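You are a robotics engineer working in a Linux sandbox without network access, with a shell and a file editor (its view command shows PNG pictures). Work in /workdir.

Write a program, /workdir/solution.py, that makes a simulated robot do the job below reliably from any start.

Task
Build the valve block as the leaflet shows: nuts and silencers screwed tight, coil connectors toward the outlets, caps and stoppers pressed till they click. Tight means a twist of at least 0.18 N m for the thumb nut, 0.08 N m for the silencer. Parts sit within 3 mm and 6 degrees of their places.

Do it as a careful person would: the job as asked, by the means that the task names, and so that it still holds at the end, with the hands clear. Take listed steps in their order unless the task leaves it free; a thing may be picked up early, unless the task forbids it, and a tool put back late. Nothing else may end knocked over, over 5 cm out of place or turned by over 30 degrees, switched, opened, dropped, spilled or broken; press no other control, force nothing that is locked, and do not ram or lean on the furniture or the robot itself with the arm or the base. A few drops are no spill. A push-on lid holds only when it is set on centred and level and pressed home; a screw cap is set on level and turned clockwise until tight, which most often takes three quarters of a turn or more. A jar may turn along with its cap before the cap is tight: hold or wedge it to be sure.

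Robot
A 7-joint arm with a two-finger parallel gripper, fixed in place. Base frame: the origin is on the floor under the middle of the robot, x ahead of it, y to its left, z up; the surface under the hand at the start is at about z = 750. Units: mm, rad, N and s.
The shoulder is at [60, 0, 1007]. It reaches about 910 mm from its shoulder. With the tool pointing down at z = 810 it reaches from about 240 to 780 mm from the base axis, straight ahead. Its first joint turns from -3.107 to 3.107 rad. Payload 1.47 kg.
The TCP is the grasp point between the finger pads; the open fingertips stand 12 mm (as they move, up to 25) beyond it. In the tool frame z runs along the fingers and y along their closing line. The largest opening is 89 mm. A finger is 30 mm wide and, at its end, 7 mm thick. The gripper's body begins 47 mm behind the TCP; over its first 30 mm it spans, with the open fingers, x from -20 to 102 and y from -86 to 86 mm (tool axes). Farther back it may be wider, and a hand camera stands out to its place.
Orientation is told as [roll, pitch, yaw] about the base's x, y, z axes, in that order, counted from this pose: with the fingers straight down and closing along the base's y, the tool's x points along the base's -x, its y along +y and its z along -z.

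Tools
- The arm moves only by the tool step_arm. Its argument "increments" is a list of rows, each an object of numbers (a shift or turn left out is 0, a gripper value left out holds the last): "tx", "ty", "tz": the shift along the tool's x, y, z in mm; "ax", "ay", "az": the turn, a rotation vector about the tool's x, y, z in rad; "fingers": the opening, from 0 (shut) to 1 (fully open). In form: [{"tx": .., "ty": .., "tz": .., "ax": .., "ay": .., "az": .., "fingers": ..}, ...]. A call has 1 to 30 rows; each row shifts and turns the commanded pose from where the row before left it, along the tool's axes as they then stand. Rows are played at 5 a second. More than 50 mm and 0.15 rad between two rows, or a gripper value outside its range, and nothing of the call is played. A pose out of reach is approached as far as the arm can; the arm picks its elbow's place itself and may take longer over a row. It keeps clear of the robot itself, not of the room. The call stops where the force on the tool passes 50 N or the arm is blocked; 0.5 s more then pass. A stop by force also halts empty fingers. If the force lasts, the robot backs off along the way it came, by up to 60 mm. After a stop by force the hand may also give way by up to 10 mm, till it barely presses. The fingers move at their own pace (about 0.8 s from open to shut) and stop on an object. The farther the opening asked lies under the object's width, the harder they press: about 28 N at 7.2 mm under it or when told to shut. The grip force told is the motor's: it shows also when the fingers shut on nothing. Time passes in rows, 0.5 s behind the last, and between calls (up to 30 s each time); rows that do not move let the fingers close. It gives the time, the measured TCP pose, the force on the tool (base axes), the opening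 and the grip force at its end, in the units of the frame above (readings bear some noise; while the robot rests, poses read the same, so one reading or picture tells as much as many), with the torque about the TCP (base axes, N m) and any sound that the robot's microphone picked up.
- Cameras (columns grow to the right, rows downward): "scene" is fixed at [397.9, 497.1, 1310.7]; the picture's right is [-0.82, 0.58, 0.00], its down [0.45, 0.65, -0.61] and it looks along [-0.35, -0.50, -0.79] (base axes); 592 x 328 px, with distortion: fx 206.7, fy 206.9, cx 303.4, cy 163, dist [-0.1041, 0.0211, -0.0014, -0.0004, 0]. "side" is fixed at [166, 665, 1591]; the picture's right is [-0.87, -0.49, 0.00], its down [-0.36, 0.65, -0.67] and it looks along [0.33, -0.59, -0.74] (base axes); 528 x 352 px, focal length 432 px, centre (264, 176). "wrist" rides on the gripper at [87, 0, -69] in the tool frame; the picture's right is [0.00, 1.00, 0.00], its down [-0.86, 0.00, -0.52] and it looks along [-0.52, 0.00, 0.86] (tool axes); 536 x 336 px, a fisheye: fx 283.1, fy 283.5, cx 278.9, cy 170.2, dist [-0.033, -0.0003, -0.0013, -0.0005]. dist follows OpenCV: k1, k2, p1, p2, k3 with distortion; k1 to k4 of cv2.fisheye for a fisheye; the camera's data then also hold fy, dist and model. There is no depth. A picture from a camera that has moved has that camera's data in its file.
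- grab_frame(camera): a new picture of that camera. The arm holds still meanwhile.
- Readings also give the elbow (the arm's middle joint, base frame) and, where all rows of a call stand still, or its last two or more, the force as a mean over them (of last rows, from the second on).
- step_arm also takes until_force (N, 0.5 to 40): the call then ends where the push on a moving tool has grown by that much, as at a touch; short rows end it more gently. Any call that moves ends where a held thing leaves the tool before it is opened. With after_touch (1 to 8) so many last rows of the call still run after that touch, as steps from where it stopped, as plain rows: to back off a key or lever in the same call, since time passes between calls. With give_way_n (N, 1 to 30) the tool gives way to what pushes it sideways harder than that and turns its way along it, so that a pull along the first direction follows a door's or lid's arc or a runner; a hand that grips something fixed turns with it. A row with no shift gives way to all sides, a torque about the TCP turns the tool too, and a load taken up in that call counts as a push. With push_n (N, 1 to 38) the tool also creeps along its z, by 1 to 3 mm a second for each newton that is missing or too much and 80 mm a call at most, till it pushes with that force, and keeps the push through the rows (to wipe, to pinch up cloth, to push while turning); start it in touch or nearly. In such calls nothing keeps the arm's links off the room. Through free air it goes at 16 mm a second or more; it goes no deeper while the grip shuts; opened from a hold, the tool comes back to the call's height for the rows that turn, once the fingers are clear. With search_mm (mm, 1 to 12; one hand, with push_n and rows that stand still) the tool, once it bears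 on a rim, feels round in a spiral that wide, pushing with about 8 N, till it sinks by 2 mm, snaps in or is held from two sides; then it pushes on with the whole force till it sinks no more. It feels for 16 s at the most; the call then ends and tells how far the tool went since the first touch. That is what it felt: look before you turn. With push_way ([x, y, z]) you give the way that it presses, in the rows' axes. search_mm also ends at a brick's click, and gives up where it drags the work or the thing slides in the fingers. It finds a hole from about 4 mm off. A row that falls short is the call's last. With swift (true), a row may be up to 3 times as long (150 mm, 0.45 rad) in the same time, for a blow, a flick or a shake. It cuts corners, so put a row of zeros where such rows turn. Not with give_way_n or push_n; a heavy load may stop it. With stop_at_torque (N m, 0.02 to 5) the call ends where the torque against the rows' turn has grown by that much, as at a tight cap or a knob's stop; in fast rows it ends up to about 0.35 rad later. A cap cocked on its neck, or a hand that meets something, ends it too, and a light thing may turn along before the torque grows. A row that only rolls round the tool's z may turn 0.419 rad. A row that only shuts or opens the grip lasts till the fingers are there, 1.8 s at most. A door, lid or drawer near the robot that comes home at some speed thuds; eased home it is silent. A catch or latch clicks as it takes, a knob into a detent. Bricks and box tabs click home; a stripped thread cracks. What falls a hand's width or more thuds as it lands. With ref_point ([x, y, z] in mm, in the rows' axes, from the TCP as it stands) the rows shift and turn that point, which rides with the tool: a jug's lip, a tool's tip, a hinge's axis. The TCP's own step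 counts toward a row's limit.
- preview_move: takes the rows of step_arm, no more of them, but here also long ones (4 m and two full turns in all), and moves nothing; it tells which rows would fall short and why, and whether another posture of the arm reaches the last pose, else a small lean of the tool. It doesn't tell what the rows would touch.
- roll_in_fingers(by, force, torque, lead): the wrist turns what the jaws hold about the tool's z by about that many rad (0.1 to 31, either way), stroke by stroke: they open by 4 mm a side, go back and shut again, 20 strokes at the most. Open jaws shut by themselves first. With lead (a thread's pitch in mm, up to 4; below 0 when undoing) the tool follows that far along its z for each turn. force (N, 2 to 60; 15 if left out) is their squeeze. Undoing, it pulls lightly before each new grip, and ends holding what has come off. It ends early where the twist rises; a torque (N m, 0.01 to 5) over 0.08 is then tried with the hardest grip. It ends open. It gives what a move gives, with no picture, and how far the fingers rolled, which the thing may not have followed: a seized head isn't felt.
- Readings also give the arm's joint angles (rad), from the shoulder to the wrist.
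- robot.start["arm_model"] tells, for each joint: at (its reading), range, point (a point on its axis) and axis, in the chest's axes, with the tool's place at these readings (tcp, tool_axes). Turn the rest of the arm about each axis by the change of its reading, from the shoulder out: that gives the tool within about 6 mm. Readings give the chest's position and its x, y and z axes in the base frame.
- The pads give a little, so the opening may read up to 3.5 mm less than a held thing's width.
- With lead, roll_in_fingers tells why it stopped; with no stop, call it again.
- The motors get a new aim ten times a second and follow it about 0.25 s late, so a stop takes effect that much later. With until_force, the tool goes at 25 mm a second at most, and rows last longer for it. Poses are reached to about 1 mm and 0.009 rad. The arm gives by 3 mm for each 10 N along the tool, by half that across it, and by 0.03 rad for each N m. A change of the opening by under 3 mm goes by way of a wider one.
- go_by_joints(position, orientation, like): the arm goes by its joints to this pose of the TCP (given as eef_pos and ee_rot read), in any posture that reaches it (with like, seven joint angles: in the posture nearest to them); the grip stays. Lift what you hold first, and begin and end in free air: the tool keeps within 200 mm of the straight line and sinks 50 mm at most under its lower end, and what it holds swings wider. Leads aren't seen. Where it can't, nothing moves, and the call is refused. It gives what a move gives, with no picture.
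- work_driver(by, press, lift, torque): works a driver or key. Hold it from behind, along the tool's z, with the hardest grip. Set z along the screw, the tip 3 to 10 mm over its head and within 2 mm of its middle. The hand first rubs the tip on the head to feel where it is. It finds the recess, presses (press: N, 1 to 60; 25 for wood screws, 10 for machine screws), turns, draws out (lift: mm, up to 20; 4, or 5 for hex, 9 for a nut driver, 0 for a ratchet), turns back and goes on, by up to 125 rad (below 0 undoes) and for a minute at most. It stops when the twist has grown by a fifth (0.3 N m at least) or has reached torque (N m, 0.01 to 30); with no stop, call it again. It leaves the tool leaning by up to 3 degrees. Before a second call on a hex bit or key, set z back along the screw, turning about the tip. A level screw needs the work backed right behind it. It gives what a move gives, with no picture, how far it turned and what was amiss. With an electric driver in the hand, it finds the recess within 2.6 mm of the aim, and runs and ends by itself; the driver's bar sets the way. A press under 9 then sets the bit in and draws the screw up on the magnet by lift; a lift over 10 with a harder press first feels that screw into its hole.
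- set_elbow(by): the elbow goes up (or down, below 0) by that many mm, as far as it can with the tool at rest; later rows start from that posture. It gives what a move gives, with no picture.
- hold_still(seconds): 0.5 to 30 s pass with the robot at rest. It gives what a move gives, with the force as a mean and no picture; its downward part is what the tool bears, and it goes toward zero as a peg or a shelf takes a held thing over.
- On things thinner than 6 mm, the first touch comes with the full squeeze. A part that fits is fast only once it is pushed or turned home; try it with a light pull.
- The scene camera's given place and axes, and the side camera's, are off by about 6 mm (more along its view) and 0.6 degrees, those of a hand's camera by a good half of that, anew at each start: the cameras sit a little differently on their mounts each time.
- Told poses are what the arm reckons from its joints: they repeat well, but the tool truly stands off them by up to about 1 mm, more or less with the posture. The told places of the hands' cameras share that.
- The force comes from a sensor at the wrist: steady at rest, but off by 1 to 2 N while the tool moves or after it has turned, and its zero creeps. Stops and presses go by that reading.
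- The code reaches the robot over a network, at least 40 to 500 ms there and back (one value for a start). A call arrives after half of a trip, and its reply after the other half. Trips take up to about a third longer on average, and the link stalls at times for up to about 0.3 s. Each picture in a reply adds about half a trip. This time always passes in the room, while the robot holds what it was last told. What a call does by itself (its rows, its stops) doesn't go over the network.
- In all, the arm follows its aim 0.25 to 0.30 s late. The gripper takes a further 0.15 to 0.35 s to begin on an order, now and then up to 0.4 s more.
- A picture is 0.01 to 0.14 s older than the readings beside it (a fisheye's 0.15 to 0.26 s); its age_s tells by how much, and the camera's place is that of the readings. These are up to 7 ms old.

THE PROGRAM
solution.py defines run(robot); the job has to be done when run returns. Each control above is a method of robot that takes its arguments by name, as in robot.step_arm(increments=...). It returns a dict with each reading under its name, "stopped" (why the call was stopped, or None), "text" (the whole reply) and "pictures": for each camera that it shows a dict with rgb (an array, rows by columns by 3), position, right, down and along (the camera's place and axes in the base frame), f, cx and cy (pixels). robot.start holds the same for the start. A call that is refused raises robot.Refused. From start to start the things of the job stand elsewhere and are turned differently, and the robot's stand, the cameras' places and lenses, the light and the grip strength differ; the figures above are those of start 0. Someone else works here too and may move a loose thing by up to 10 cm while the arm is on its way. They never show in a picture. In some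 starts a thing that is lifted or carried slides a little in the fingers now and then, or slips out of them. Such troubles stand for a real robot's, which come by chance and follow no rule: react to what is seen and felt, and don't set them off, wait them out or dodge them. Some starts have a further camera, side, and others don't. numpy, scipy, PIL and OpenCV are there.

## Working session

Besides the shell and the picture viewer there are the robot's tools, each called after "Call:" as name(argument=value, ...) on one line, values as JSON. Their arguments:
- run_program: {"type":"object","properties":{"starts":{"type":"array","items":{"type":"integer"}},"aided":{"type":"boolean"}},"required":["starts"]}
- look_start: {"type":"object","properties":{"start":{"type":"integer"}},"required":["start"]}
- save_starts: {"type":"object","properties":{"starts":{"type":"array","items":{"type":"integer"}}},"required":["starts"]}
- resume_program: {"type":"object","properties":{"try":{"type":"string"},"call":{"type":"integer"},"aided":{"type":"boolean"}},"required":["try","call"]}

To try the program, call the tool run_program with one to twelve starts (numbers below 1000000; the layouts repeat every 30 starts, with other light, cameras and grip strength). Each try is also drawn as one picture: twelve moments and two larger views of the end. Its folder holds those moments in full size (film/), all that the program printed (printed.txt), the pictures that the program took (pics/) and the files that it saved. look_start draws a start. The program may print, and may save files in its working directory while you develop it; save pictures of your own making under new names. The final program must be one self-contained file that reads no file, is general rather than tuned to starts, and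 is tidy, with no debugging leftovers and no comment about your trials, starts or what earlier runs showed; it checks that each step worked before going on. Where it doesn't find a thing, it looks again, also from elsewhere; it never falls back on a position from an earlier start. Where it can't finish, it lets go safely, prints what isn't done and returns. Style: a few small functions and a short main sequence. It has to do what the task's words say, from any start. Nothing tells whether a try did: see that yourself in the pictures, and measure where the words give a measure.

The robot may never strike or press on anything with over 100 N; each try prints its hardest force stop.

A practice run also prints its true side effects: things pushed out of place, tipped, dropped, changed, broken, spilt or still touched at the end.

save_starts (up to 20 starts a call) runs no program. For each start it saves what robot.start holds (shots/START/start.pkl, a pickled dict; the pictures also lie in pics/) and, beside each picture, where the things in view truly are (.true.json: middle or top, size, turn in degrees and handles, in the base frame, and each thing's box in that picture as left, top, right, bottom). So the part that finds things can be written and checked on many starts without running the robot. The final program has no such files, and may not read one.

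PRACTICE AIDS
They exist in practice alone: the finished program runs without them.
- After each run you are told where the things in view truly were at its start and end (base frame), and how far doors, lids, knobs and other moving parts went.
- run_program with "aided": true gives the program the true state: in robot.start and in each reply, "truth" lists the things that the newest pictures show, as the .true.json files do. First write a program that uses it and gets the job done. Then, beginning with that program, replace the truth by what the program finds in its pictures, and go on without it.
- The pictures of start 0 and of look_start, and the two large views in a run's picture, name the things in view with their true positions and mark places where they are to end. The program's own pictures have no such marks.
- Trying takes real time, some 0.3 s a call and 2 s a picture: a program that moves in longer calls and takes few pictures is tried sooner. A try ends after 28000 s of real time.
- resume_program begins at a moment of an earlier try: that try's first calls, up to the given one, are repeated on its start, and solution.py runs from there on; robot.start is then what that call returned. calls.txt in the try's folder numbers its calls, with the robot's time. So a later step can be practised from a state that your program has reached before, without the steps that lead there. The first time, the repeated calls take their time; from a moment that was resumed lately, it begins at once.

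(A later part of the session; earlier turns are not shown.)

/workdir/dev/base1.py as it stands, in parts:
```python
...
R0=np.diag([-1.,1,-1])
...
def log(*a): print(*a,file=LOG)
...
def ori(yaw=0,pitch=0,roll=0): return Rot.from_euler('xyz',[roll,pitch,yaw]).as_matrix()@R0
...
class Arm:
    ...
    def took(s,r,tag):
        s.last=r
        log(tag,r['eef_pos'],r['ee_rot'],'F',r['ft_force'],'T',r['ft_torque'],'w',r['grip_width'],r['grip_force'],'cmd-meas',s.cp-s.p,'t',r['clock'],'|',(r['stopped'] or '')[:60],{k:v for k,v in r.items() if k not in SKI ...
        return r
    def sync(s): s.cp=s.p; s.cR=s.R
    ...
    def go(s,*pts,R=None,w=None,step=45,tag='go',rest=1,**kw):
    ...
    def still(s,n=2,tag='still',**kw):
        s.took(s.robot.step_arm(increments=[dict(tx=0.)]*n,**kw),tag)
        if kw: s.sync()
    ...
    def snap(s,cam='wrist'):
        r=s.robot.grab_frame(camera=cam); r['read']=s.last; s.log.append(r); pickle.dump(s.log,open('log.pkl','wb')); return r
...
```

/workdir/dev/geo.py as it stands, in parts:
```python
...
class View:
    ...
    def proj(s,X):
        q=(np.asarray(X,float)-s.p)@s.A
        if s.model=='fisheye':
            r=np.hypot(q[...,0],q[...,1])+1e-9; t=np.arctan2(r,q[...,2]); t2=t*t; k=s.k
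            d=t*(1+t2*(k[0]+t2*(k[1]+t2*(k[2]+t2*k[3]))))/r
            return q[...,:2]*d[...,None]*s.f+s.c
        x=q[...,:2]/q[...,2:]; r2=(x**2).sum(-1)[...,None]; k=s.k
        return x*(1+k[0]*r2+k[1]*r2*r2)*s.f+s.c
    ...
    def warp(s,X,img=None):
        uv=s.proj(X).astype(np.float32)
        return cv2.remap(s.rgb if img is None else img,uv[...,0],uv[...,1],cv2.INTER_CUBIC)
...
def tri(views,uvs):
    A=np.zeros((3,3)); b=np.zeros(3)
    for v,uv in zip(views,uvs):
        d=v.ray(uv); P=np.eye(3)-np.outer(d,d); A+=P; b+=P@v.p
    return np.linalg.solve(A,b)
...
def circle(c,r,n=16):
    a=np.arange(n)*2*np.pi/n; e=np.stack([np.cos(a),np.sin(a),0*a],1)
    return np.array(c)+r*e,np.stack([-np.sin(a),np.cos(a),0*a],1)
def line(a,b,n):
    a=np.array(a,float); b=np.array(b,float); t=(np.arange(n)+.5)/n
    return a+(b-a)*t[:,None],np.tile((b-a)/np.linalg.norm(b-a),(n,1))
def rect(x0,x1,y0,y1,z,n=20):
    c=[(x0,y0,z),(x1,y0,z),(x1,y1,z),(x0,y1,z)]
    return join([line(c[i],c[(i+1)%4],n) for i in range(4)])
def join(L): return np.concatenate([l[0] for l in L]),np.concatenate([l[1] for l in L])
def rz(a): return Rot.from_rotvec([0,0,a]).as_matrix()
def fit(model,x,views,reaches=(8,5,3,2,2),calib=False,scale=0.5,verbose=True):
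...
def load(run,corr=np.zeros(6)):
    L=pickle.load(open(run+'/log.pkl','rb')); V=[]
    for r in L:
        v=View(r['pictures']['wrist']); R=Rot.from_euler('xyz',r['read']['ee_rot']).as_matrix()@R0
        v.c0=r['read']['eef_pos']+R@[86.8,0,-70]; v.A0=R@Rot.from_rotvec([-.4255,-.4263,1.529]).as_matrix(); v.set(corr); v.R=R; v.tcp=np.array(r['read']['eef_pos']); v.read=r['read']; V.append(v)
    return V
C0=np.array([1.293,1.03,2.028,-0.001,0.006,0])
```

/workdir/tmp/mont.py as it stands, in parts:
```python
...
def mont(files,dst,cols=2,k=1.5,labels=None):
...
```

```bash
cd /workdir; cat $(ls -d runs/* | tail -1)/log.txt | cut -c1-420
```

```text
grip [566.6, 0.3, 807.7] [0.0, 0.0, -1.578] F [-0.1, 0.1, 0.2] T [-0.01, -0.03, -0.01] w 46.4 0.1 cmd-meas [0.  0.1 0. ] t 191.4 |  
grip [619.9, 369.4, 803.2] [-0.003, 0.004, -1.566] F [0.1, -0.3, 0.0] T [0.04, 0.01, -0.01] w 28.0 28.2 cmd-meas [ 1.6 -0.4 -0.2] t 199.0 |  
touch [566.1, 123.5, 828.5] [0.0, 0.004, -1.566] F [0.2, 0.0, 0.4] T [-0.03, -0.02, -0.01] w 28.0 28.4 cmd-meas [ -0.4  -0.5 -13.5] t 205.7 | stopped in row 5: the force on the tool changed by as much a 
TRUTH thumb nut [566.0, 124.0, 807.0] 73.0 0 [799.0, 815.0]
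search [565.9, 120.7, 826.6] [-0.003, 0.028, -1.562] F [5.5, 4.2, 1.4] T [0.04, 0.19, 0.0] w 26.8 28.0 cmd-meas [0.2 2.8 1.9] t 223.2 |  {'the tool went since the first touch': [0.1, -2.5, -2.0]}
TRUTH thumb nut [566.0, 124.0, 807.0] 61.0 0 [799.0, 815.0]
roll [565.8, 124.3, 820.0] [0.017, -0.014, 0.88] F [0.5, -0.1, 0.2] T [0.01, 0.06, 0.0] w 40.8 0.1 cmd-meas [ 0.1 -3.6  6.6] t 290.7 |  {'fingers rolled': 19.548, 'strokes': 7}
0]]
fingers rolled: 19.548
strokes: 7
TRUTH thumb nut [566.0, 124.0, 803.0] 20.0 0 [795.0, 811.0]
roll [565.0, 124.2, 817.7] [-0.019, -0.012, 2.515] F [0.3, 0.0, -0.1] T [-0.01, 0.05, -0.01] w 41.2 0.0 cmd-meas [0.8 0.1 2.3] t 361.4 | the twist at the wrist rose to the torque asked for {'fingers rolled': 14.713, 'strokes': 7}
0]]
fingers rolled: 14.713
strokes: 7
stopped: the twist at the wrist rose to the torque asked for
TRUTH thumb nut [566.0, 124.0, 800.0] -126.0 0 [792.0, 808.0]
grip [744.3, 296.6, 793.0] [0.009, -0.402, 0.196] F [0.5, 0.2, 0.5] T [0.0, 0.07, 0.0] w 18.0 28.1 cmd-meas [-0.67  0.31 -1.42] t 371.1 |  
touch [511.0, 107.0, 822.6] [0.005, -0.403, 0.197] F [0.6, 0.1, -0.4] T [0.03, 0.03, 0.02] w 18.0 27.6 cmd-meas [-0.17 -0.79 -9.02] t 377.9 | stopped in row 4: the force on the tool changed by as much a 
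TRUTH thumb nut [566.0, 124.0, 800.0] -126.0 0 [792.0, 808.0]
grip [511.2, 105.6, 822.4] [0.005, -0.403, 0.197] F [0.0, -0.1, -0.1] T [0.02, 0.0, 0.0] w 33.6 0.1 cmd-meas [-0.2  1.4  0.2] t 379.5 |  
TRUTH thumb nut [566.0, 124.0, 800.0] -126.0 0 [792.0, 808.0]
grip [514.6, 106.6, 870.3] [0.099, -0.241, -0.548] F [-0.2, 0.1, 0.0] T [-0.01, -0.04, 0.0] w 0.0 22.3 cmd-meas [ 0.   0.2 -0.3] t 384.9 |  
still [514.6, 106.5, 870.3] [0.099, -0.241, -0.548] F [-0.1, 0.0, 0.1] T [-0.01, -0.02, 0.0] w 0.0 23.1 cmd-meas [ 0.   0.3 -0.3] t 386.0 |  
roll [514.6, 106.5, 870.3] [0.099, -0.241, -0.548] F [-0.1, -0.1, -0.1] T [0.0, -0.03, 0.01] w 0.0 22.8 cmd-meas [ 0.   0.3 -0.3] t 388.2 | the jaws are shut, and hold nothing {'fingers rolled': 0.0, 'strokes': 0}
TRUTH thumb nut [566.0, 124.0, 800.0] -126.0 0 [792.0, 808.0]
roll [514.6, 106.5, 870.3] [0.099, -0.241, -0.548] F [-0.2, -0.1, -0.1] T [0.01, -0.03, 0.01] w 0.0 22.4 cmd-meas [0. 0. 0.] t 390.6 | the jaws are shut, and hold nothing {'fingers rolled': 0.0, 'strokes': 0}
TRUTH thumb nut [566.0, 124.0, 800.0] -126.0 0 [792.0, 808.0]
grip [511.2, 115.0, 878.3] [0.091, -0.23, -0.537] F [-0.2, 0.2, -0.1] T [-0.02, -0.05, 0.01] w 0.0 22.6 cmd-meas [-0.1 -0.1  0. ] t 396.3 |  
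touch [511.5, 115.1, 855.2] [0.091, -0.229, -0.536] F [0.0, 0.0, 0.1] T [0.01, -0.01, 0.01] w 0.0 22.8 cmd-meas [-0.9 -0.1  0. ] t 401.8 |  
TRUTH valve cartridge [566.0, 27.0, 798.0] -101.0 0 [764.0, 832.0]
press [511.4, 115.0, 853.6] [0.091, -0.23, -0.538] F [0.0, 0.2, 0.1] T [-0.03, 0.01, -0.01] w 0.0 23.1 cmd-meas [-0.8  0.   0.1] t 403.1 |  
press [511.8, 114.9, 852.6] [0.091, -0.23, -0.538] F [-0.2, 0.0, 0.1] T [0.01, -0.03, -0.01] w 0.0 23.0 cmd-meas [-1.2  0.1 -0.4] t 404.1 |  
press [511.7, 115.1, 850.3] [0.091, -0.23, -0.538] F [-0.1, 0.1, 0.1] T [-0.01, -0.02, -0.01] w 0.0 22.9 cmd-meas [-1.1 -0.1  0.4] t 405.3 |  
press [511.7, 114.8, 849.3] [0.091, -0.23, -0.538] F [-0.3, 0.0, 0.2] T [-0.01, -0.04, 0.0] w 0.0 23.5 cmd-meas [-1.1  0.2 -0.1] t 406.4 |  
press [511.7, 115.2, 847.1] [0.091, -0.23, -0.538] F [-0.1, 0.0, 0.2] T [0.0, -0.04, 0.01] w 0.0 22.5 cmd-meas [-1.1 -0.2  0.6] t 407.4 |  
press [511.7, 114.9, 846.1] [0.091, -0.23, -0.538] F [-0.1, 0.2, 0.1] T [-0.03, -0.01, 0.01] w 0.0 22.5 cmd-meas [-1.1  0.1  0.1] t 408.5 |  
TRUTH valve cartridge [566.0, 27.0, 798.0] -101.0 0 [764.0, 832.0]
grip [511.7, 114.6, 850.9] [0.091, -0.231, -0.536] F [-0.2, 0.1, 0.0] T [-0.02, -0.03, -0.01] w 30.0 0.1 cmd-meas [-1.1  0.4  0.3] t 411.3 |  
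grip [511.7, 114.8, 875.8] [0.091, -0.23, -0.537] F [-0.1, 0.2, -0.1] T [-0.03, -0.02, -0.02] w 0.0 22.4 cmd-meas [-1.1  0.2  0.4] t 413.9 |  
press top [511.5, 114.9, 850.9] [0.091, -0.23, -0.537] F [0.0, -0.1, 0.0] T [0.01, 0.0, 0.03] w 0.0 23.0 cmd-meas [-0.9  0.1  0.3] t 416.0 |  
TRUTH valve cartridge [566.0, 27.0, 798.0] -101.0 0 [764.0, 832.0]
grip [613.2, -324.9, 800.2] [0.002, -0.002, -0.696] F [-0.7, -0.8, 0.5] T [0.02, 0.01, 0.03] w 30.0 27.8 cmd-meas [-1.6   0.04 -0.2 ] t 424.3 |  
touch [567.2, -80.9, 866.3] [0.0, 0.002, -0.002] F [-0.3, -0.1, 0.2] T [0.02, 0.02, -0.01] w 30.0 27.8 cmd-meas [ -1.5  -0.1 -44.3] t 430.6 | stopped in row 3: the force on the tool changed by as much a 
TRUTH valve cartridge [566.0, -81.0, 798.0] 80.0 0 [764.0, 832.0]
grip [567.3, -80.9, 866.3] [0.0, 0.002, 0.0] F [0.1, -0.2, -0.1] T [0.03, 0.03, -0.02] w 40.4 0.1 cmd-meas [-0.1  0.   0. ] t 432.1 |  
TRUTH valve cartridge [566.0, -81.0, 798.0] 80.0 0 [764.0, 832.0]
grip [606.6, -210.6, 794.3] [0.0, -0.002, -0.497] F [0.1, 0.2, 0.1] T [-0.02, 0.02, 0.0] w 20.4 28.4 cmd-meas [-0.6 -0.4 -0.3] t 438.9 |  
touch [566.2, -80.5, 850.6] [0.0, -0.002, 0.0] F [-0.2, 0.2, 0.7] T [-0.02, 0.0, 0.0] w 20.4 28.1 cmd-meas [-0.5 -0.5 -5.6] t 445.3 | stopped in row 5: the force on the tool changed by as much a {'heard': 'snap'}
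TRUTH coil cap [566.0, -81.0, 830.0] -36.0 0 [823.0, 837.0]
press [566.2, -80.6, 850.6] [-0.002, -0.004, 0.0] F [0.1, 0.0, 2.6] T [0.01, 0.01, 0.0] w 20.4 28.3 cmd-meas [ 0.   0.1 -1.5] t 446.7 |  
press [566.2, -80.6, 850.6] [-0.002, -0.004, 0.0] F [-0.6, 0.3, 4.5] T [0.03, 0.04, 0.01] w 20.4 27.5 cmd-meas [ 0.   0.1 -3. ] t 447.7 |  
press [566.2, -80.6, 850.6] [-0.002, -0.004, 0.0] F [-1.7, 0.8, 7.7] T [0.03, 0.06, 0.01] w 20.4 27.5 cmd-meas [ 0.   0.  -1.5] t 448.8 |  
press [566.3, -80.6, 850.6] [-0.002, -0.004, 0.0] F [-2.1, 1.1, 9.4] T [0.06, 0.09, 0.01] w 20.4 28.1 cmd-meas [-0.1  0.  -3. ] t 449.9 |  
press [566.4, -80.6, 850.6] [-0.002, -0.006, 0.0] F [-3.1, 1.5, 12.6] T [0.07, 0.1, 0.02] w 20.4 28.0 cmd-meas [-0.1  0.  -1.5] t 451.0 |  
press [566.6, -80.7, 850.6] [-0.002, -0.007, 0.0] F [-3.3, 1.8, 14.3] T [0.05, 0.11, 0.02] w 20.4 28.0 cmd-meas [-0.3  0.1 -3. ] t 452.1 |  
TRUTH coil cap [566.0, -81.0, 830.0] -36.0 0 [823.0, 837.0]
grip [566.1, -80.6, 850.5] [-0.002, -0.009, -0.002] F [0.1, 0.0, 0.0] T [0.01, 0.02, 0.0] w 33.6 0.0 cmd-meas [0.2 0.  0.1] t 455.1 |  
grip [566.2, -80.5, 872.5] [-0.002, -0.009, -0.002] F [0.2, 0.0, 0.0] T [0.01, 0.03, 0.0] w 0.0 23.0 cmd-meas [0.  0.  0.1] t 457.7 |  
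press top [566.6, -80.7, 860.4] [-0.004, -0.01, -0.002] F [-5.9, 3.2, 22.0] T [0.09, 0.3, -0.02] w 0.0 22.5 cmd-meas [ -0.4   0.2 -12.8] t 459.8 |  
TRUTH coil cap [566.0, -82.0, 830.0] -36.0 0 [823.0, 837.0]
```

```bash
cd /workdir; cat dev/base1.py > solution.py; cat >> solution.py <<'E'
def run(robot):
    a=Arm(robot); log('T0',time.time())
    def to(p,R):
        rv=Rot.from_matrix(R@R0.T).as_euler('xyz')
        j1=np.arctan2(p[1],p[0]-60)
        like=[j1,0.3,0,1.5,0,1.2,(j1-rv[2]-2.356+np.pi)%(2*np.pi)-np.pi]
        a.took(robot.go_by_joints(position=[float(x) for x in p],orientation=[float(x) for x in rv],like=like),'joints'); a.sync(); log(a.last['joint angles'])
    a.go(a.p+[0,0,10],w=0)
    to([450,0,1080],ori(-0.3,0.1))
    a.still(1); a.snap()
    for p,R in [([500,-250,1050],ori(-0.5,0.15)),([500,250,1050],ori(0.3,0.15)),([620,350,980],ori(-0.3,0.2)),([620,100,980],ori(-0.3,0.2)),([620,-100,980],ori(-0.3,0.2)),([620,-350,980],ori(-0.9,0.2))]:
        a.go(p,R=R,rest=2); a.snap(); log(a.last['joint angles'],a.last['clock'],time.time())
    log('T1',time.time())
E
```

```text
(no output)
```

Call:
run_program(starts=[7,12,14,18], aided=true)

```text
start 7: the program ran to its end; ended at 19 s after 16 calls; force stops 0; side effects: none; picture: runs/009_start7/film.png
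truly, at the start (base frame, mm): valve cartridge middle [636.0, 170.0, 784.0], turned 93.0 degrees; solenoid coil middle [698.0, -227.0, 781.0], turned -147.0 degrees; valve cartridge middle [756.0, 248.0, 784.0], turned 105.0 degrees; solenoid coil middle [744.0, -151.0, 771.0], turned 6.0 degrees; valve cartridge middle [506.0, 132.0, 784.0], turned -105.0 degrees; solenoid coil middle [488.0, -350.0, 765.0], turned 177.0 degrees; valve cartridge middle [484.0, 326.0, 784.0], turned -91.0 degrees; solenoid coil middle [515.0, -145.0, 765.0], turned -25.0 degrees; retaining plate middle [694.0, 12.0, 769.0], turned -91.0 degrees; coil cap middle [495.0, -80.0, 757.0], turned 103.0 degrees; coil cap middle [740.0, -351.0, 773.0], turned 3.0 degrees; coil cap middle [752.0, -254.0, 773.0], turned 13.0 degrees; coil cap middle [496.0, -403.0, 757.0], turned 107.0 degrees; thumb nut middle [572.0, 335.0, 782.0], turned -90.0 degrees; silencer middle [584.0, 180.0, 767.0], turned 164.0 degrees; test port stopper middle [755.0, 102.0, 767.0], turned 132.0 degrees
truly, at the end (base frame, mm): valve cartridge middle [636.0, 170.0, 784.0], turned 93.0 degrees; solenoid coil middle [698.0, -227.0, 781.0], turned -147.0 degrees; valve cartridge middle [756.0, 248.0, 784.0], turned 105.0 degrees; solenoid coil middle [744.0, -151.0, 771.0], turned 6.0 degrees; valve cartridge middle [506.0, 132.0, 784.0], turned -105.0 degrees; solenoid coil middle [488.0, -350.0, 765.0], turned 177.0 degrees; valve cartridge middle [484.0, 326.0, 784.0], turned -91.0 degrees; solenoid coil middle [515.0, -145.0, 765.0], turned -25.0 degrees; retaining plate middle [694.0, 12.0, 769.0], turned -91.0 degrees; coil cap middle [495.0, -80.0, 757.0], turned 103.0 degrees; coil cap middle [740.0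, -351.0, 773.0], turned 3.0 degrees; coil cap middle [752.0, -254.0, 773.0], turned 13.0 degrees; coil cap middle [496.0, -403.0, 757.0], turned 107.0 degrees; thumb nut middle [572.0, 335.0, 782.0], turned -90.0 degrees; silencer middle [584.0, 180.0, 767.0], turned 164.0 degrees; test port stopper middle [755.0, 102.0, 767.0], turned 132.0 degrees

start 12: the program ran to its end; ended at 31 s after 16 calls; force stops 0; side effects: none; picture: runs/009_start12/film.png
truly, at the start (base frame, mm): valve cartridge middle [454.0, 56.0, 784.0], turned -91.0 degrees; solenoid coil middle [555.0, -285.0, 781.0], turned -146.0 degrees; valve cartridge middle [762.0, 136.0, 784.0], turned -180.0 degrees; solenoid coil middle [668.0, -500.0, 765.0], turned 24.0 degrees; valve cartridge middle [428.0, 349.0, 784.0], turned 24.0 degrees; solenoid coil middle [734.0, -225.0, 767.0], turned 26.0 degrees; valve cartridge middle [836.0, 194.0, 784.0], turned 103.0 degrees; solenoid coil middle [558.0, -357.0, 781.0], turned 39.0 degrees; retaining plate middle [710.0, -50.0, 769.0], turned -90.0 degrees; coil cap middle [654.0, -51.0, 757.0], turned 142.0 degrees; coil cap middle [784.0, -204.0, 757.0], turned 169.0 degrees; coil cap middle [521.0, -189.0, 757.0], turned -160.0 degrees; coil cap middle [632.0, -205.0, 757.0], turned 70.0 degrees; thumb nut middle [572.0, 285.0, 782.0], turned -90.0 degrees; silencer middle [661.0, 45.0, 759.0], turned 89.0 degrees; test port stopper middle [750.0, 264.0, 767.0], turned -39.0 degrees
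truly, at the end (base frame, mm): valve cartridge middle [454.0, 56.0, 784.0], turned -91.0 degrees; solenoid coil middle [555.0, -285.0, 781.0], turned -146.0 degrees; valve cartridge middle [762.0, 136.0, 784.0], turned -180.0 degrees; solenoid coil middle [668.0, -500.0, 765.0], turned 24.0 degrees; valve cartridge middle [428.0, 349.0, 784.0], turned 24.0 degrees; solenoid coil middle [734.0, -225.0, 767.0], turned 26.0 degrees; valve cartridge middle [836.0, 194.0, 784.0], turned 103.0 degrees; solenoid coil middle [558.0, -357.0, 781.0], turned 39.0 degrees; retaining plate middle [710.0, -50.0, 769.0], turned -90.0 degrees; coil cap middle [654.0, -51.0, 757.0], turned 142.0 degrees; coil cap middle [784.0, -204.0, 757.0], turned 169.0 degrees; coil cap middle [521.0, -189.0, 757.0], turned -160.0 degrees; coil cap middle [632.0, -205.0, 757.0], turned 70.0 degrees; thumb nut middle [572.0, 285.0, 782.0], turned -90.0 degrees; silencer middle [661.0, 45.0, 759.0], turned 89.0 degrees; test port stopper middle [750.0, 264.0, 767.0], turned -39.0 degrees

start 14: the program ran to its end; ended at 24 s after 16 calls; force stops 0; side effects: none; picture: runs/009_start14/film.png
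truly, at the start (base frame, mm): valve cartridge middle [426.0, 168.0, 760.0], turned 45.0 degrees; solenoid coil middle [491.0, -396.0, 781.0], turned -52.0 degrees; valve cartridge middle [724.0, 249.0, 784.0], turned -32.0 degrees; solenoid coil middle [654.0, -348.0, 765.0], turned 46.0 degrees; valve cartridge middle [399.0, 141.0, 784.0], turned 38.0 degrees; solenoid coil middle [724.0, -266.0, 765.0], turned -86.0 degrees; valve cartridge middle [752.0, 481.0, 784.0], turned -28.0 degrees; solenoid coil middle [496.0, -127.0, 771.0], turned 20.0 degrees; retaining plate middle [668.0, 10.0, 769.0], turned -79.0 degrees; coil cap middle [640.0, -80.0, 757.0], turned -36.0 degrees; coil cap middle [454.0, 40.0, 757.0], turned -105.0 degrees; coil cap middle [458.0, -12.0, 757.0], turned -38.0 degrees; coil cap middle [495.0, -335.0, 773.0], turned 70.0 degrees; thumb nut middle [630.0, 413.0, 782.0], turned -138.0 degrees; silencer middle [740.0, 382.0, 768.0], turned 4.0 degrees; test port stopper middle [352.0, 388.0, 767.0], turned -177.0 degrees
truly, at the end (base frame, mm): valve cartridge middle [426.0, 168.0, 760.0], turned 45.0 degrees; solenoid coil middle [491.0, -396.0, 781.0], turned -52.0 degrees; valve cartridge middle [724.0, 249.0, 784.0], turned -32.0 degrees; solenoid coil middle [654.0, -348.0, 765.0], turned 46.0 degrees; valve cartridge middle [399.0, 141.0, 784.0], turned 38.0 degrees; solenoid coil middle [724.0, -266.0, 765.0], turned -86.0 degrees; valve cartridge middle [752.0, 481.0, 784.0], turned -28.0 degrees; solenoid coil middle [496.0, -127.0, 771.0], turned 20.0 degrees; retaining plate middle [668.0, 10.0, 769.0], turned -79.0 degrees; coil cap middle [640.0, -80.0, 757.0], turned -36.0 degrees; coil cap middle [454.0,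 40.0, 757.0], turned -105.0 degrees; coil cap middle [458.0, -12.0, 757.0], turned -38.0 degrees; coil cap middle [495.0, -335.0, 773.0], turned 70.0 degrees; thumb nut middle [630.0, 413.0, 782.0], turned -138.0 degrees; silencer middle [740.0, 382.0, 768.0], turned 4.0 degrees; test port stopper middle [352.0, 388.0, 767.0], turned -177.0 degrees

start 18: the program ran to its end; ended at 26 s after 16 calls; force stops 0; side effects: none; picture: runs/009_start18/film.png
truly, at the start (base frame, mm): valve cartridge middle [360.0, 373.0, 784.0], turned -171.0 degrees; solenoid coil middle [605.0, -445.0, 765.0], turned 153.0 degrees; valve cartridge middle [703.0, 224.0, 784.0], turned 133.0 degrees; solenoid coil middle [607.0, -236.0, 781.0], turned 156.0 degrees; valve cartridge middle [455.0, 154.0, 760.0], turned -81.0 degrees; solenoid coil middle [606.0, -153.0, 765.0], turned -132.0 degrees; valve cartridge middle [627.0, 159.0, 760.0], turned -82.0 degrees; solenoid coil middle [447.0, -200.0, 765.0], turned -170.0 degrees; retaining plate middle [660.0, -5.0, 769.0], turned -89.0 degrees; coil cap middle [422.0, -106.0, 757.0], turned -38.0 degrees; coil cap middle [433.0, -312.0, 757.0], turned -38.0 degrees; coil cap middle [666.0, -193.0, 773.0], turned 106.0 degrees; coil cap middle [639.0, -334.0, 773.0], turned -114.0 degrees; thumb nut middle [522.0, 246.0, 782.0], turned -76.0 degrees; silencer middle [698.0, 373.0, 768.0], turned -131.0 degrees; test port stopper middle [682.0, 176.0, 758.0], turned 64.0 degrees
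truly, at the end (base frame, mm): valve cartridge middle [360.0, 373.0, 784.0], turned -171.0 degrees; solenoid coil middle [605.0, -445.0, 765.0], turned 153.0 degrees; valve cartridge middle [703.0, 224.0, 784.0], turned 133.0 degrees; solenoid coil middle [607.0, -236.0, 781.0], turned 156.0 degrees; valve cartridge middle [455.0, 154.0, 760.0], turned -81.0 degrees; solenoid coil middle [606.0, -153.0, 765.0], turned -132.0 degrees; valve cartridge middle [627.0, 159.0, 760.0], turned -82.0 degrees; solenoid coil middle [447.0, -200.0, 765.0], turned -170.0 degrees; retaining plate middle [660.0, -5.0, 769.0], turned -89.0 degrees; coil cap middle [422.0, -106.0, 757.0], turned -38.0 degrees; coil cap middle [433.0, -312.0, 757.0], turned -38.0 degrees; coil cap middle [666.0, -193.0, 773.0], turned 106.0 degrees; coil cap middle [639.0, -334.0, 773.0], turned -114.0 degrees; thumb nut middle [522.0, 246.0, 782.0], turned -76.0 degrees; silencer middle [698.0, 373.0, 768.0], turned -131.0 degrees; test port stopper middle [682.0, 176.0, 758.0], turned 64.0 degrees
```

```bash
cd /workdir; for d in $(ls -d runs/* | tail -4); do echo $d; grep -E '^T[01]' $d/log.txt; done; cat $d/log.txt | cut -c1-200
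```

```text
runs/009_start12
T0 1798008628.8324757
T1 1798008661.6007125
runs/009_start14
T0 1798008628.6940472
T1 1798008657.0095131
runs/009_start18
T0 1798008628.6088092
T1 1798008658.8946145
runs/009_start7
T0 1798008628.611361
T1 1798008653.9553497
T0 1798008628.611361
joints [450.2, 0.5, 1079.9] [-0.005, 0.1, -0.3] F [-0.7, -0.3, 0.1] T [0.04, -0.09, -0.01] w 0.0 22.7 cmd-meas [ 15.9 -60.2  -7.5] t 3.2 |  
[0.607, -0.257, -0.536, 1.927, -0.096, 1.532, -2.74]
still [450.0, 0.3, 1080.2] [-0.003, 0.1, -0.3] F [-0.5, -0.4, 0.1] T [0.05, -0.07, -0.01] w 0.0 23.1 cmd-meas [ 0.2  0.2 -0.3] t 4.0 |  
[1.682, -1.07, -1.293, 1.41, -0.997, 2.011, -2.501] 7.5 1798008637.632457
[2.646, -0.915, -1.426, 1.442, -0.819, 1.868, -2.354] 11.0 1798008642.00545
[3.056, -1.079, -1.62, 0.962, -0.967, 1.894, -2.094] 12.6 1798008644.9065974
[2.527, -1.096, -1.56, 1.222, -0.956, 1.852, -2.161] 14.7 1798008647.7808511
[2.231, -1.101, -1.56, 1.176, -1.018, 1.918, -2.506] 16.8 1798008650.5161586
[2.47, -1.175, -1.808, 0.337, -1.124, 2.049, -2.679] 18.6 1798008653.9552932
T1 1798008653.9553497
```

```bash
cd /workdir; cat > tmp/t6.py <<'E'
import sys; sys.path+=['dev','tmp']
from geo import *; from mont import mont
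ims=[]
for s,ii in ((7,(3,4,5)),(12,(3,4,5)),(14,(2,5,6)),(18,(2,4,5))):
    V=load(f'runs/009_start{s}')
    ims+=[V[i].rgb[...,::-1].copy() for i in ii]
mont(ims,'tmp/a.png',3,1.2)
E
python3 tmp/t6.py; cat > tmp/t7.py <<'E'
import sys,json; sys.path+=['dev','tmp']
from geo import *
np.set_printoptions(precision=2,suppress=True,linewidth=150)
import collections
S=collections.defaultdict(list)
for s in range(40):
    d=pickle.load(open(f'shots/{s}/start.pkl','rb')); v=View(d['pictures']['wrist'])
    im=cv2.GaussianBlur(v.rgb.astype(np.float32),(0,0),0.7); L=np.log(im+4)
    F=np.dstack([L[...,0]-L[...,1],L[...,2]-L[...,1],L.mean(2)])
    m=(F[...,0]<-0.2)&(F[...,1]<0)&(F[...,1]>-0.45); mat=np.median(F[m],0)
    g=(abs(F[...,0]-mat[0]-0.42)<.12)&(abs(F[...,1]-mat[1]-0.26)<.12)&(F[...,2]>mat[2]+.2); g[:,:80]=0; g[:,-80:]=0
    grey=np.median(F[g],0)
    noise=np.median(np.abs(v.rgb.astype(float)-cv2.GaussianBlur(v.rgb.astype(np.float32),(0,0),1.5))[m],0)
    print(s,'mat',np.median(im[m],0),mat,'grey-mat',grey-mat,'noise',noise) if s<16 else 0
    for t in json.load(open(f'shots/{s}/pics/000_wrist.true.json'))['things']:
        if 'box' not in t or t['tilt']>3: continue
        c=np.array(t['centre'],float)
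        if 'cart' in t['name']: continue
        uv=v.proj(c)
        if not(10<uv[0]<526 and 10<uv[1]<200): continue
        if 'plate' in t['name']: pass
        f=np.median(F[int(uv[1])-2:int(uv[1])+3,int(uv[0])-2:int(uv[0])+3].reshape(-1,3),0)-mat
        n=t['name']+('B' if 'solen' in t['name'] and f[1]>0.5 else '')
        S[n].append(f)
for n,f in S.items(): print(n,len(f),np.percentile(f,[10,50,90],axis=0).T)
E
python3 tmp/t7.py
```

```text
0 mat [42.39 62.44 54.96] [-0.36 -0.12  4.04] grey-mat [0.37 0.2  0.51] noise [1.01 1.01 1.01]
1 mat [ 69.84 101.81  89.43] [-0.36 -0.13  4.5 ] grey-mat [0.33 0.21 0.55] noise [1.18 1.16 1.17]
2 mat [65.83 92.18 80.01] [-0.32 -0.13  4.41] grey-mat [0.31 0.2  0.56] noise [0.48 0.47 0.48]
3 mat [69.49 96.72 85.02] [-0.31 -0.12  4.47] grey-mat [0.32 0.17 0.55] noise [1.05 1.04 1.04]
4 mat [36.71 56.98 50.03] [-0.39 -0.12  3.93] grey-mat [0.37 0.19 0.53] noise [0.71 0.7  0.7 ]
5 mat [55.62 87.83 82.41] [-0.44 -0.06  4.36] grey-mat [0.34 0.19 0.49] noise [0.84 0.83 0.84]
6 mat [ 71.86 104.51  97.07] [-0.36 -0.07  4.54] grey-mat [0.32 0.17 0.5 ] noise [0.91 0.9  0.91]
7 mat [62.28 90.33 79.52] [-0.36 -0.12  4.39] grey-mat [0.33 0.18 0.56] noise [1.36 1.34 1.35]
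8 mat [64.85 93.96 87.68] [-0.36 -0.07  4.44] grey-mat [0.34 0.17 0.54] noise [0.83 0.81 0.82]
9 mat [45.25 76.69 69.81] [-0.49 -0.09  4.2 ] grey-mat [0.38 0.19 0.5 ] noise [0.69 0.68 0.68]
10 mat [47.43 75.14 69.65] [-0.43 -0.07  4.2 ] grey-mat [0.35 0.18 0.56] noise [1.29 1.28 1.3 ]
11 mat [54.21 83.94 77.98] [-0.42 -0.07  4.32] grey-mat [0.35 0.19 0.48] noise [0.83 0.81 0.83]
12 mat [37.16 57.64 49.18] [-0.4  -0.15  3.94] grey-mat [0.38 0.19 0.56] noise [1.36 1.35 1.36]
13 mat [64.73 95.3  84.62] [-0.37 -0.11  4.44] grey-mat [0.33 0.18 0.49] noise [0.48 0.47 0.47]
14 mat [44.06 74.59 69.72] [-0.5  -0.07  4.18] grey-mat [0.36 0.19 0.5 ] noise [0.52 0.51 0.52]
15 mat [67.36 97.11 86.57] [-0.34 -0.11  4.46] grey-mat [0.32 0.17 0.51] noise [1.25 1.25 1.24]
solenoid coil 50 [[ 0.26  0.34  0.38]
 [ 0.13  0.18  0.22]
 [-0.94 -0.58  0.07]]
solenoid coilB 34 [[-0.37 -0.19 -0.07]
 [ 0.72  0.8   0.88]
 [-0.9  -0.08  0.11]]
coil cap 81 [[ 0.51  0.54  0.59]
 [-1.17 -0.98 -0.61]
 [ 0.03  0.33  0.44]]
test port stopper 20 [[-0.65 -0.54 -0.38]
 [-0.42 -0.38 -0.32]
 [-0.61 -0.23  0.04]]
thumb nut 23 [[ 0.31  0.34  0.36]
 [ 0.17  0.19  0.21]
 [-0.61 -0.33 -0.05]]
retaining plate 4 [[ 1.5   1.52  1.55]
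 [ 0.02  0.05  0.07]
 [-0.19  0.01  0.13]]
silencer 8 [[ 0.54  0.6   0.65]
 [-0.38 -0.34 -0.28]
 [-0.19 -0.02  0.11]]
```

View /workdir/tmp/a.png

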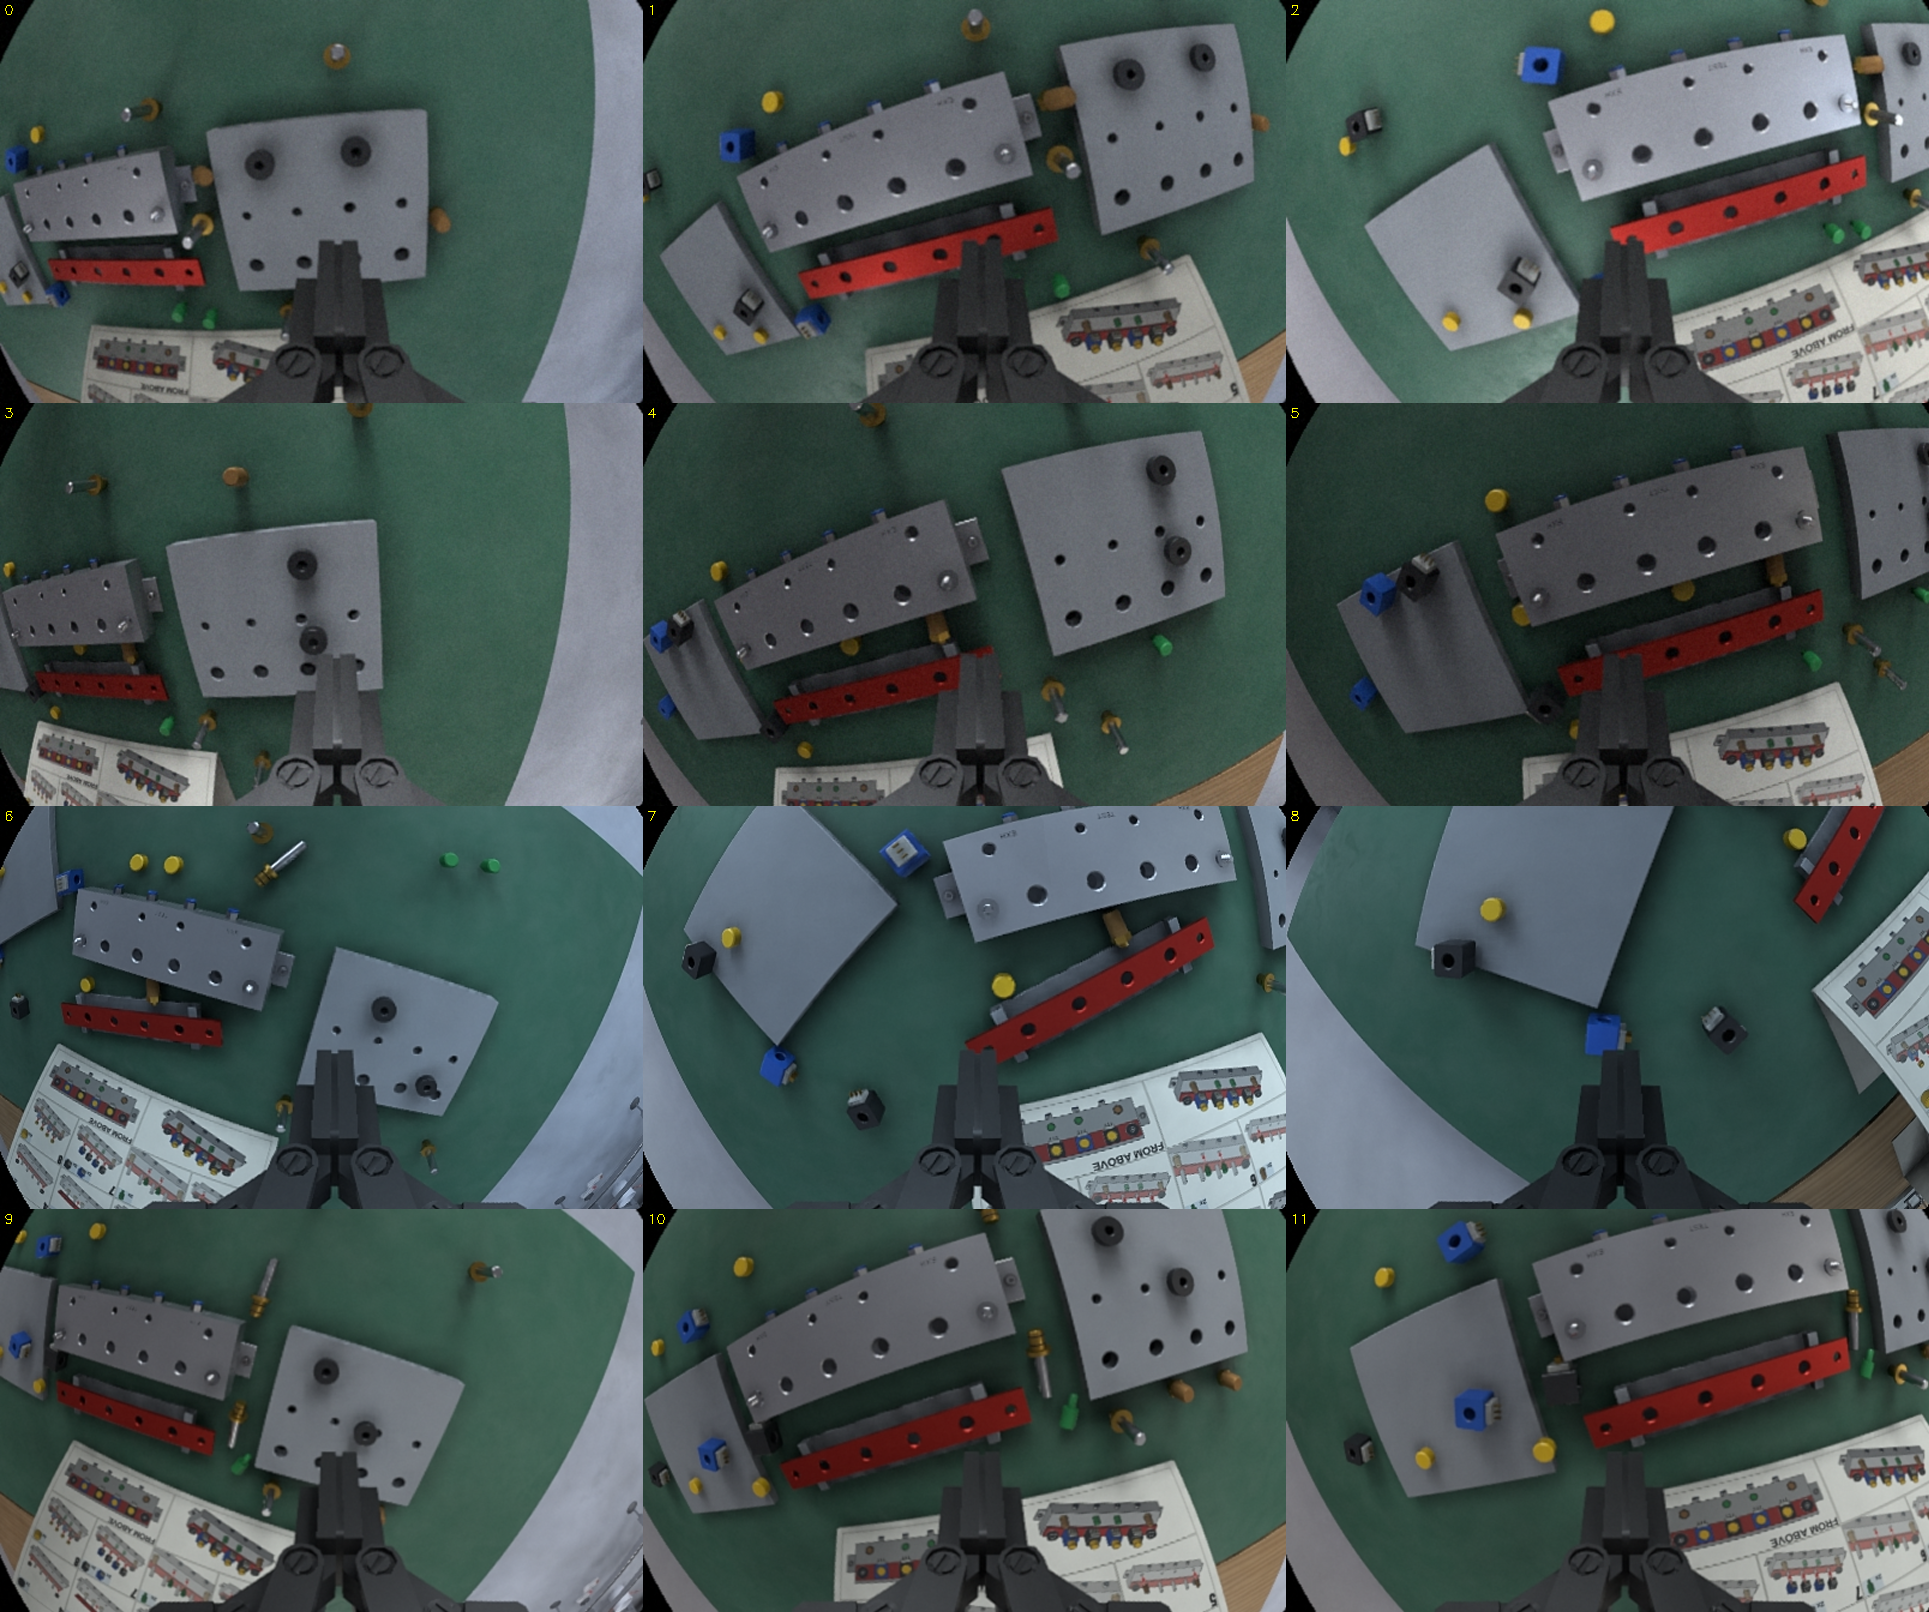

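```bash
cd /workdir; cat > tmp/t8.py <<'E'
import sys; sys.path+=['dev','tmp']
from geo import *; from mont import mont
np.set_printoptions(precision=3,suppress=True,linewidth=150)
V=load('runs/005_start0',C0); V6=load('runs/006_start0',C0)
def P(x): return rz(x[3]),np.array([x[0],x[1],x[2]])
def leaf(x):
    R=rz(x[3])@Rot.from_rotvec([0,-x[4],0]).as_matrix(); X,T=rect(0,x[5],-x[6]/2,x[6]/2,0,30); return X@R.T+x[:3],T@R.T
# initial corners
k=1/0.7
c=[[(507-375,1033-940),(659-375,1028-940),(509-375,1139-940)],[(863-750,1054-940),(990-750,1019-940),(879-750,1142-940)],[(1297-1125,1032-940),(1420-1125,1039-940),(1285-1125,1141-940)]]
C=[tri(V[20:23],[np.array(c[i][j])*k for i in range(3)]) for j in range(3)]; print(np.array(C))
e=C[1]-C[0]; u=C[2]-C[0]
x=fit(leaf,list((C[0]+C[1])/2)+[np.arctan2(-e[0],e[1]),np.arcsin(u[2]/np.linalg.norm(u)),np.linalg.norm(u),np.linalg.norm(e)],V[20:23]+[V[10],V[12],V[13],V[6]]); print('leaf',x)
R=rz(x[3])@Rot.from_rotvec([0,-x[4],0]).as_matrix()
us=np.arange(x[5]+10,-10,-.5); vs=np.arange(x[6]/2+10,-x[6]/2-10,-.5); uu,vv=np.meshgrid(us,vs,indexing='ij')
im=V[20].warp(np.stack([uu,vv,0*uu],-1)@R.T+x[:3])[...,::-1].copy(); print(us[0],vs[0])
def rack(x):
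    X,T=join([rect(-x[4]/2,x[4]/2,-x[5]/2,x[5]/2,0)]+[circle((x[6],x[7]*k,0),x[8]) for k in(-1.5,-.5,.5,1.5)]+[circle((x[9],x[7]*k,0),x[10] if k>0 else x[11]) for k in(-1.5,.5,1.5)]); R,p=P(x); return X@R.T+p,T@R.T
print('rack',fit(rack,[590,286,774,0.072,180,210,58,52,8,0,5.5,4.5],V[14:17]))
def tray(x):
    X,T=rect(-x[4]/2,x[4]/2,-x[5]/2,x[5]/2,0); R,p=P(x); return X@R.T+p,T@R.T
print('tray',fit(tray,[616,-289,766,-0.225,200,208],V[17:20]))
def plate(x):
    X,T=join([rect(-x[4]/2,x[4]/2,-x[5]/2,x[5]/2,0)]+[circle((0,x[6]*k,0),x[7]) for k in(-1.5,-.5,.5,1.5)]+[circle((0,k*x[8],0),x[9]) for k in(-1,1)]); R,p=P(x); return X@R.T+p,T@R.T
xp=fit(plate,[651,5,772,-0.14,34,280,54,7,123,5],V[:13]); print('plate',xp)
def bars(x):
    X,T=join([rect(-x[4]/2,x[4]/2,k*x[5]-x[6]/2,k*x[5]+x[6]/2,0,8) for k in(-1,1)]); R,p=P(x); m=abs(X[:,0])>22; return X[m]@R.T+p,T[m]@R.T
print('bars',fit(bars,[651,5,766,-0.14,58,97,12],V[:13],reaches=(3,2,2)))
def base(x):
    X,T=join([line((k*x[0]/2,-80,x[1]),(k*x[0]/2,80,x[1]),20) for k in (-1,1)]); R,p=P(xp); p[2]=750; return X@R.T+p,T@R.T
print('base',fit(base,[58,4],V[:13],reaches=(3,2,2)))
def stud(x):
    X,T=join([circle((565.7,k*x[0],x[1]),x[2]) for k in(-1,1)]); return X,T
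print('collar',fit(stud,[123,786,8],V[1:12],reaches=(2,2)))
V8=load('runs/008_start0',C0)
mont([im],'tmp/a.png',1,1)
mont([v.rgb[60:336,130:430,::-1].copy() for v in [V8[i] for i in (0,1,2,5,6,7,8,9,-10,-9,-8,-6,-5,-4,-2,-1)]],'tmp/b.png',6,1.05)
print(len(V8))
E
python3 tmp/t8.py
```

```text
[[ 807.521 -172.347  755.705]
 [ 768.817  244.424  744.476]
 [ 957.535 -163.013 1013.88 ]]
med 0.23806429592537315 n 489
leaf [792.914  35.116 754.131   0.061   1.052 302.677 421.357]
312.6772214984428 220.67857120020463
med 0.3288996567338276 n 563
rack [590.06  285.926 772.337   0.075 181.509 212.016  57.765  52.25    8.037  -0.667   5.304   4.102]
med 0.1476934262184561 n 231
tray [ 616.226 -288.873  764.773   -0.228  200.746  210.175]
med 0.43808603387595724 n 2087
plate [650.53    4.991 772.288  -0.132  34.702 280.796  53.748   6.319 123.496   4.111]Traceback (most recent call last):
  File "/workdir/tmp/t8.py", line 28, in <module>
    print('bars',fit(bars,[651,5,766,-0.14,58,97,12],V[:13],reaches=(3,2,2)))
                 ~~~^^^^^^^^^^^^^^^^^^^^^^^^^^^^^^^^^^^^^^^^^^^^^^^^^^^^^^^^
  File "/workdir/dev/geo.py", line 82, in fit
    o=least_squares(res,x,loss='cauchy',f_scale=max(scale,reach/4),x_scale='jac'); x=o.x
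    return func(*args, **kwargs)
    result = trf(vector_fun.fun, vector_fun.jac, x0, f0, J0, lb, ub, ftol, xtol,
                 gtol, max_nfev, x_scale, loss_function, tr_solver,
                 tr_options.copy(), verbose, callback=callback_wrapped)
    return trf_no_bounds(
        fun, jac, x0, f0, J0, ftol, xtol, gtol, max_nfev, x_scale,
        loss_function, tr_solver, tr_options, verbose, callback=callback)
    f_new = fun(x_new)
    self._update_fun()
    ~~~~~~~~~~~~~~~~^^
    self.f = self.fun_wrapped(xp_copy(self.x))
             ~~~~~~~~~~~~~~~~^^^^^^^^^^^^^^^^^
    return np.atleast_1d(self.fun(x))
                         ~~~~~~~~^^^
    return self.f(x, *self.args, **self.kwargs)
           ~~~~~~^^^^^^^^^^^^^^^^^^^^^^^^^^^^^^
  File "/workdir/dev/geo.py", line 81, in res
    return np.concatenate([((v.proj(X)-q)*n).sum(1)*w for v,(q,n,w) in zip(views,E)])
                             ~~~~~~~~~^~
ValueError: operands could not be broadcast together with shapes (48,2) (40,2) 
```

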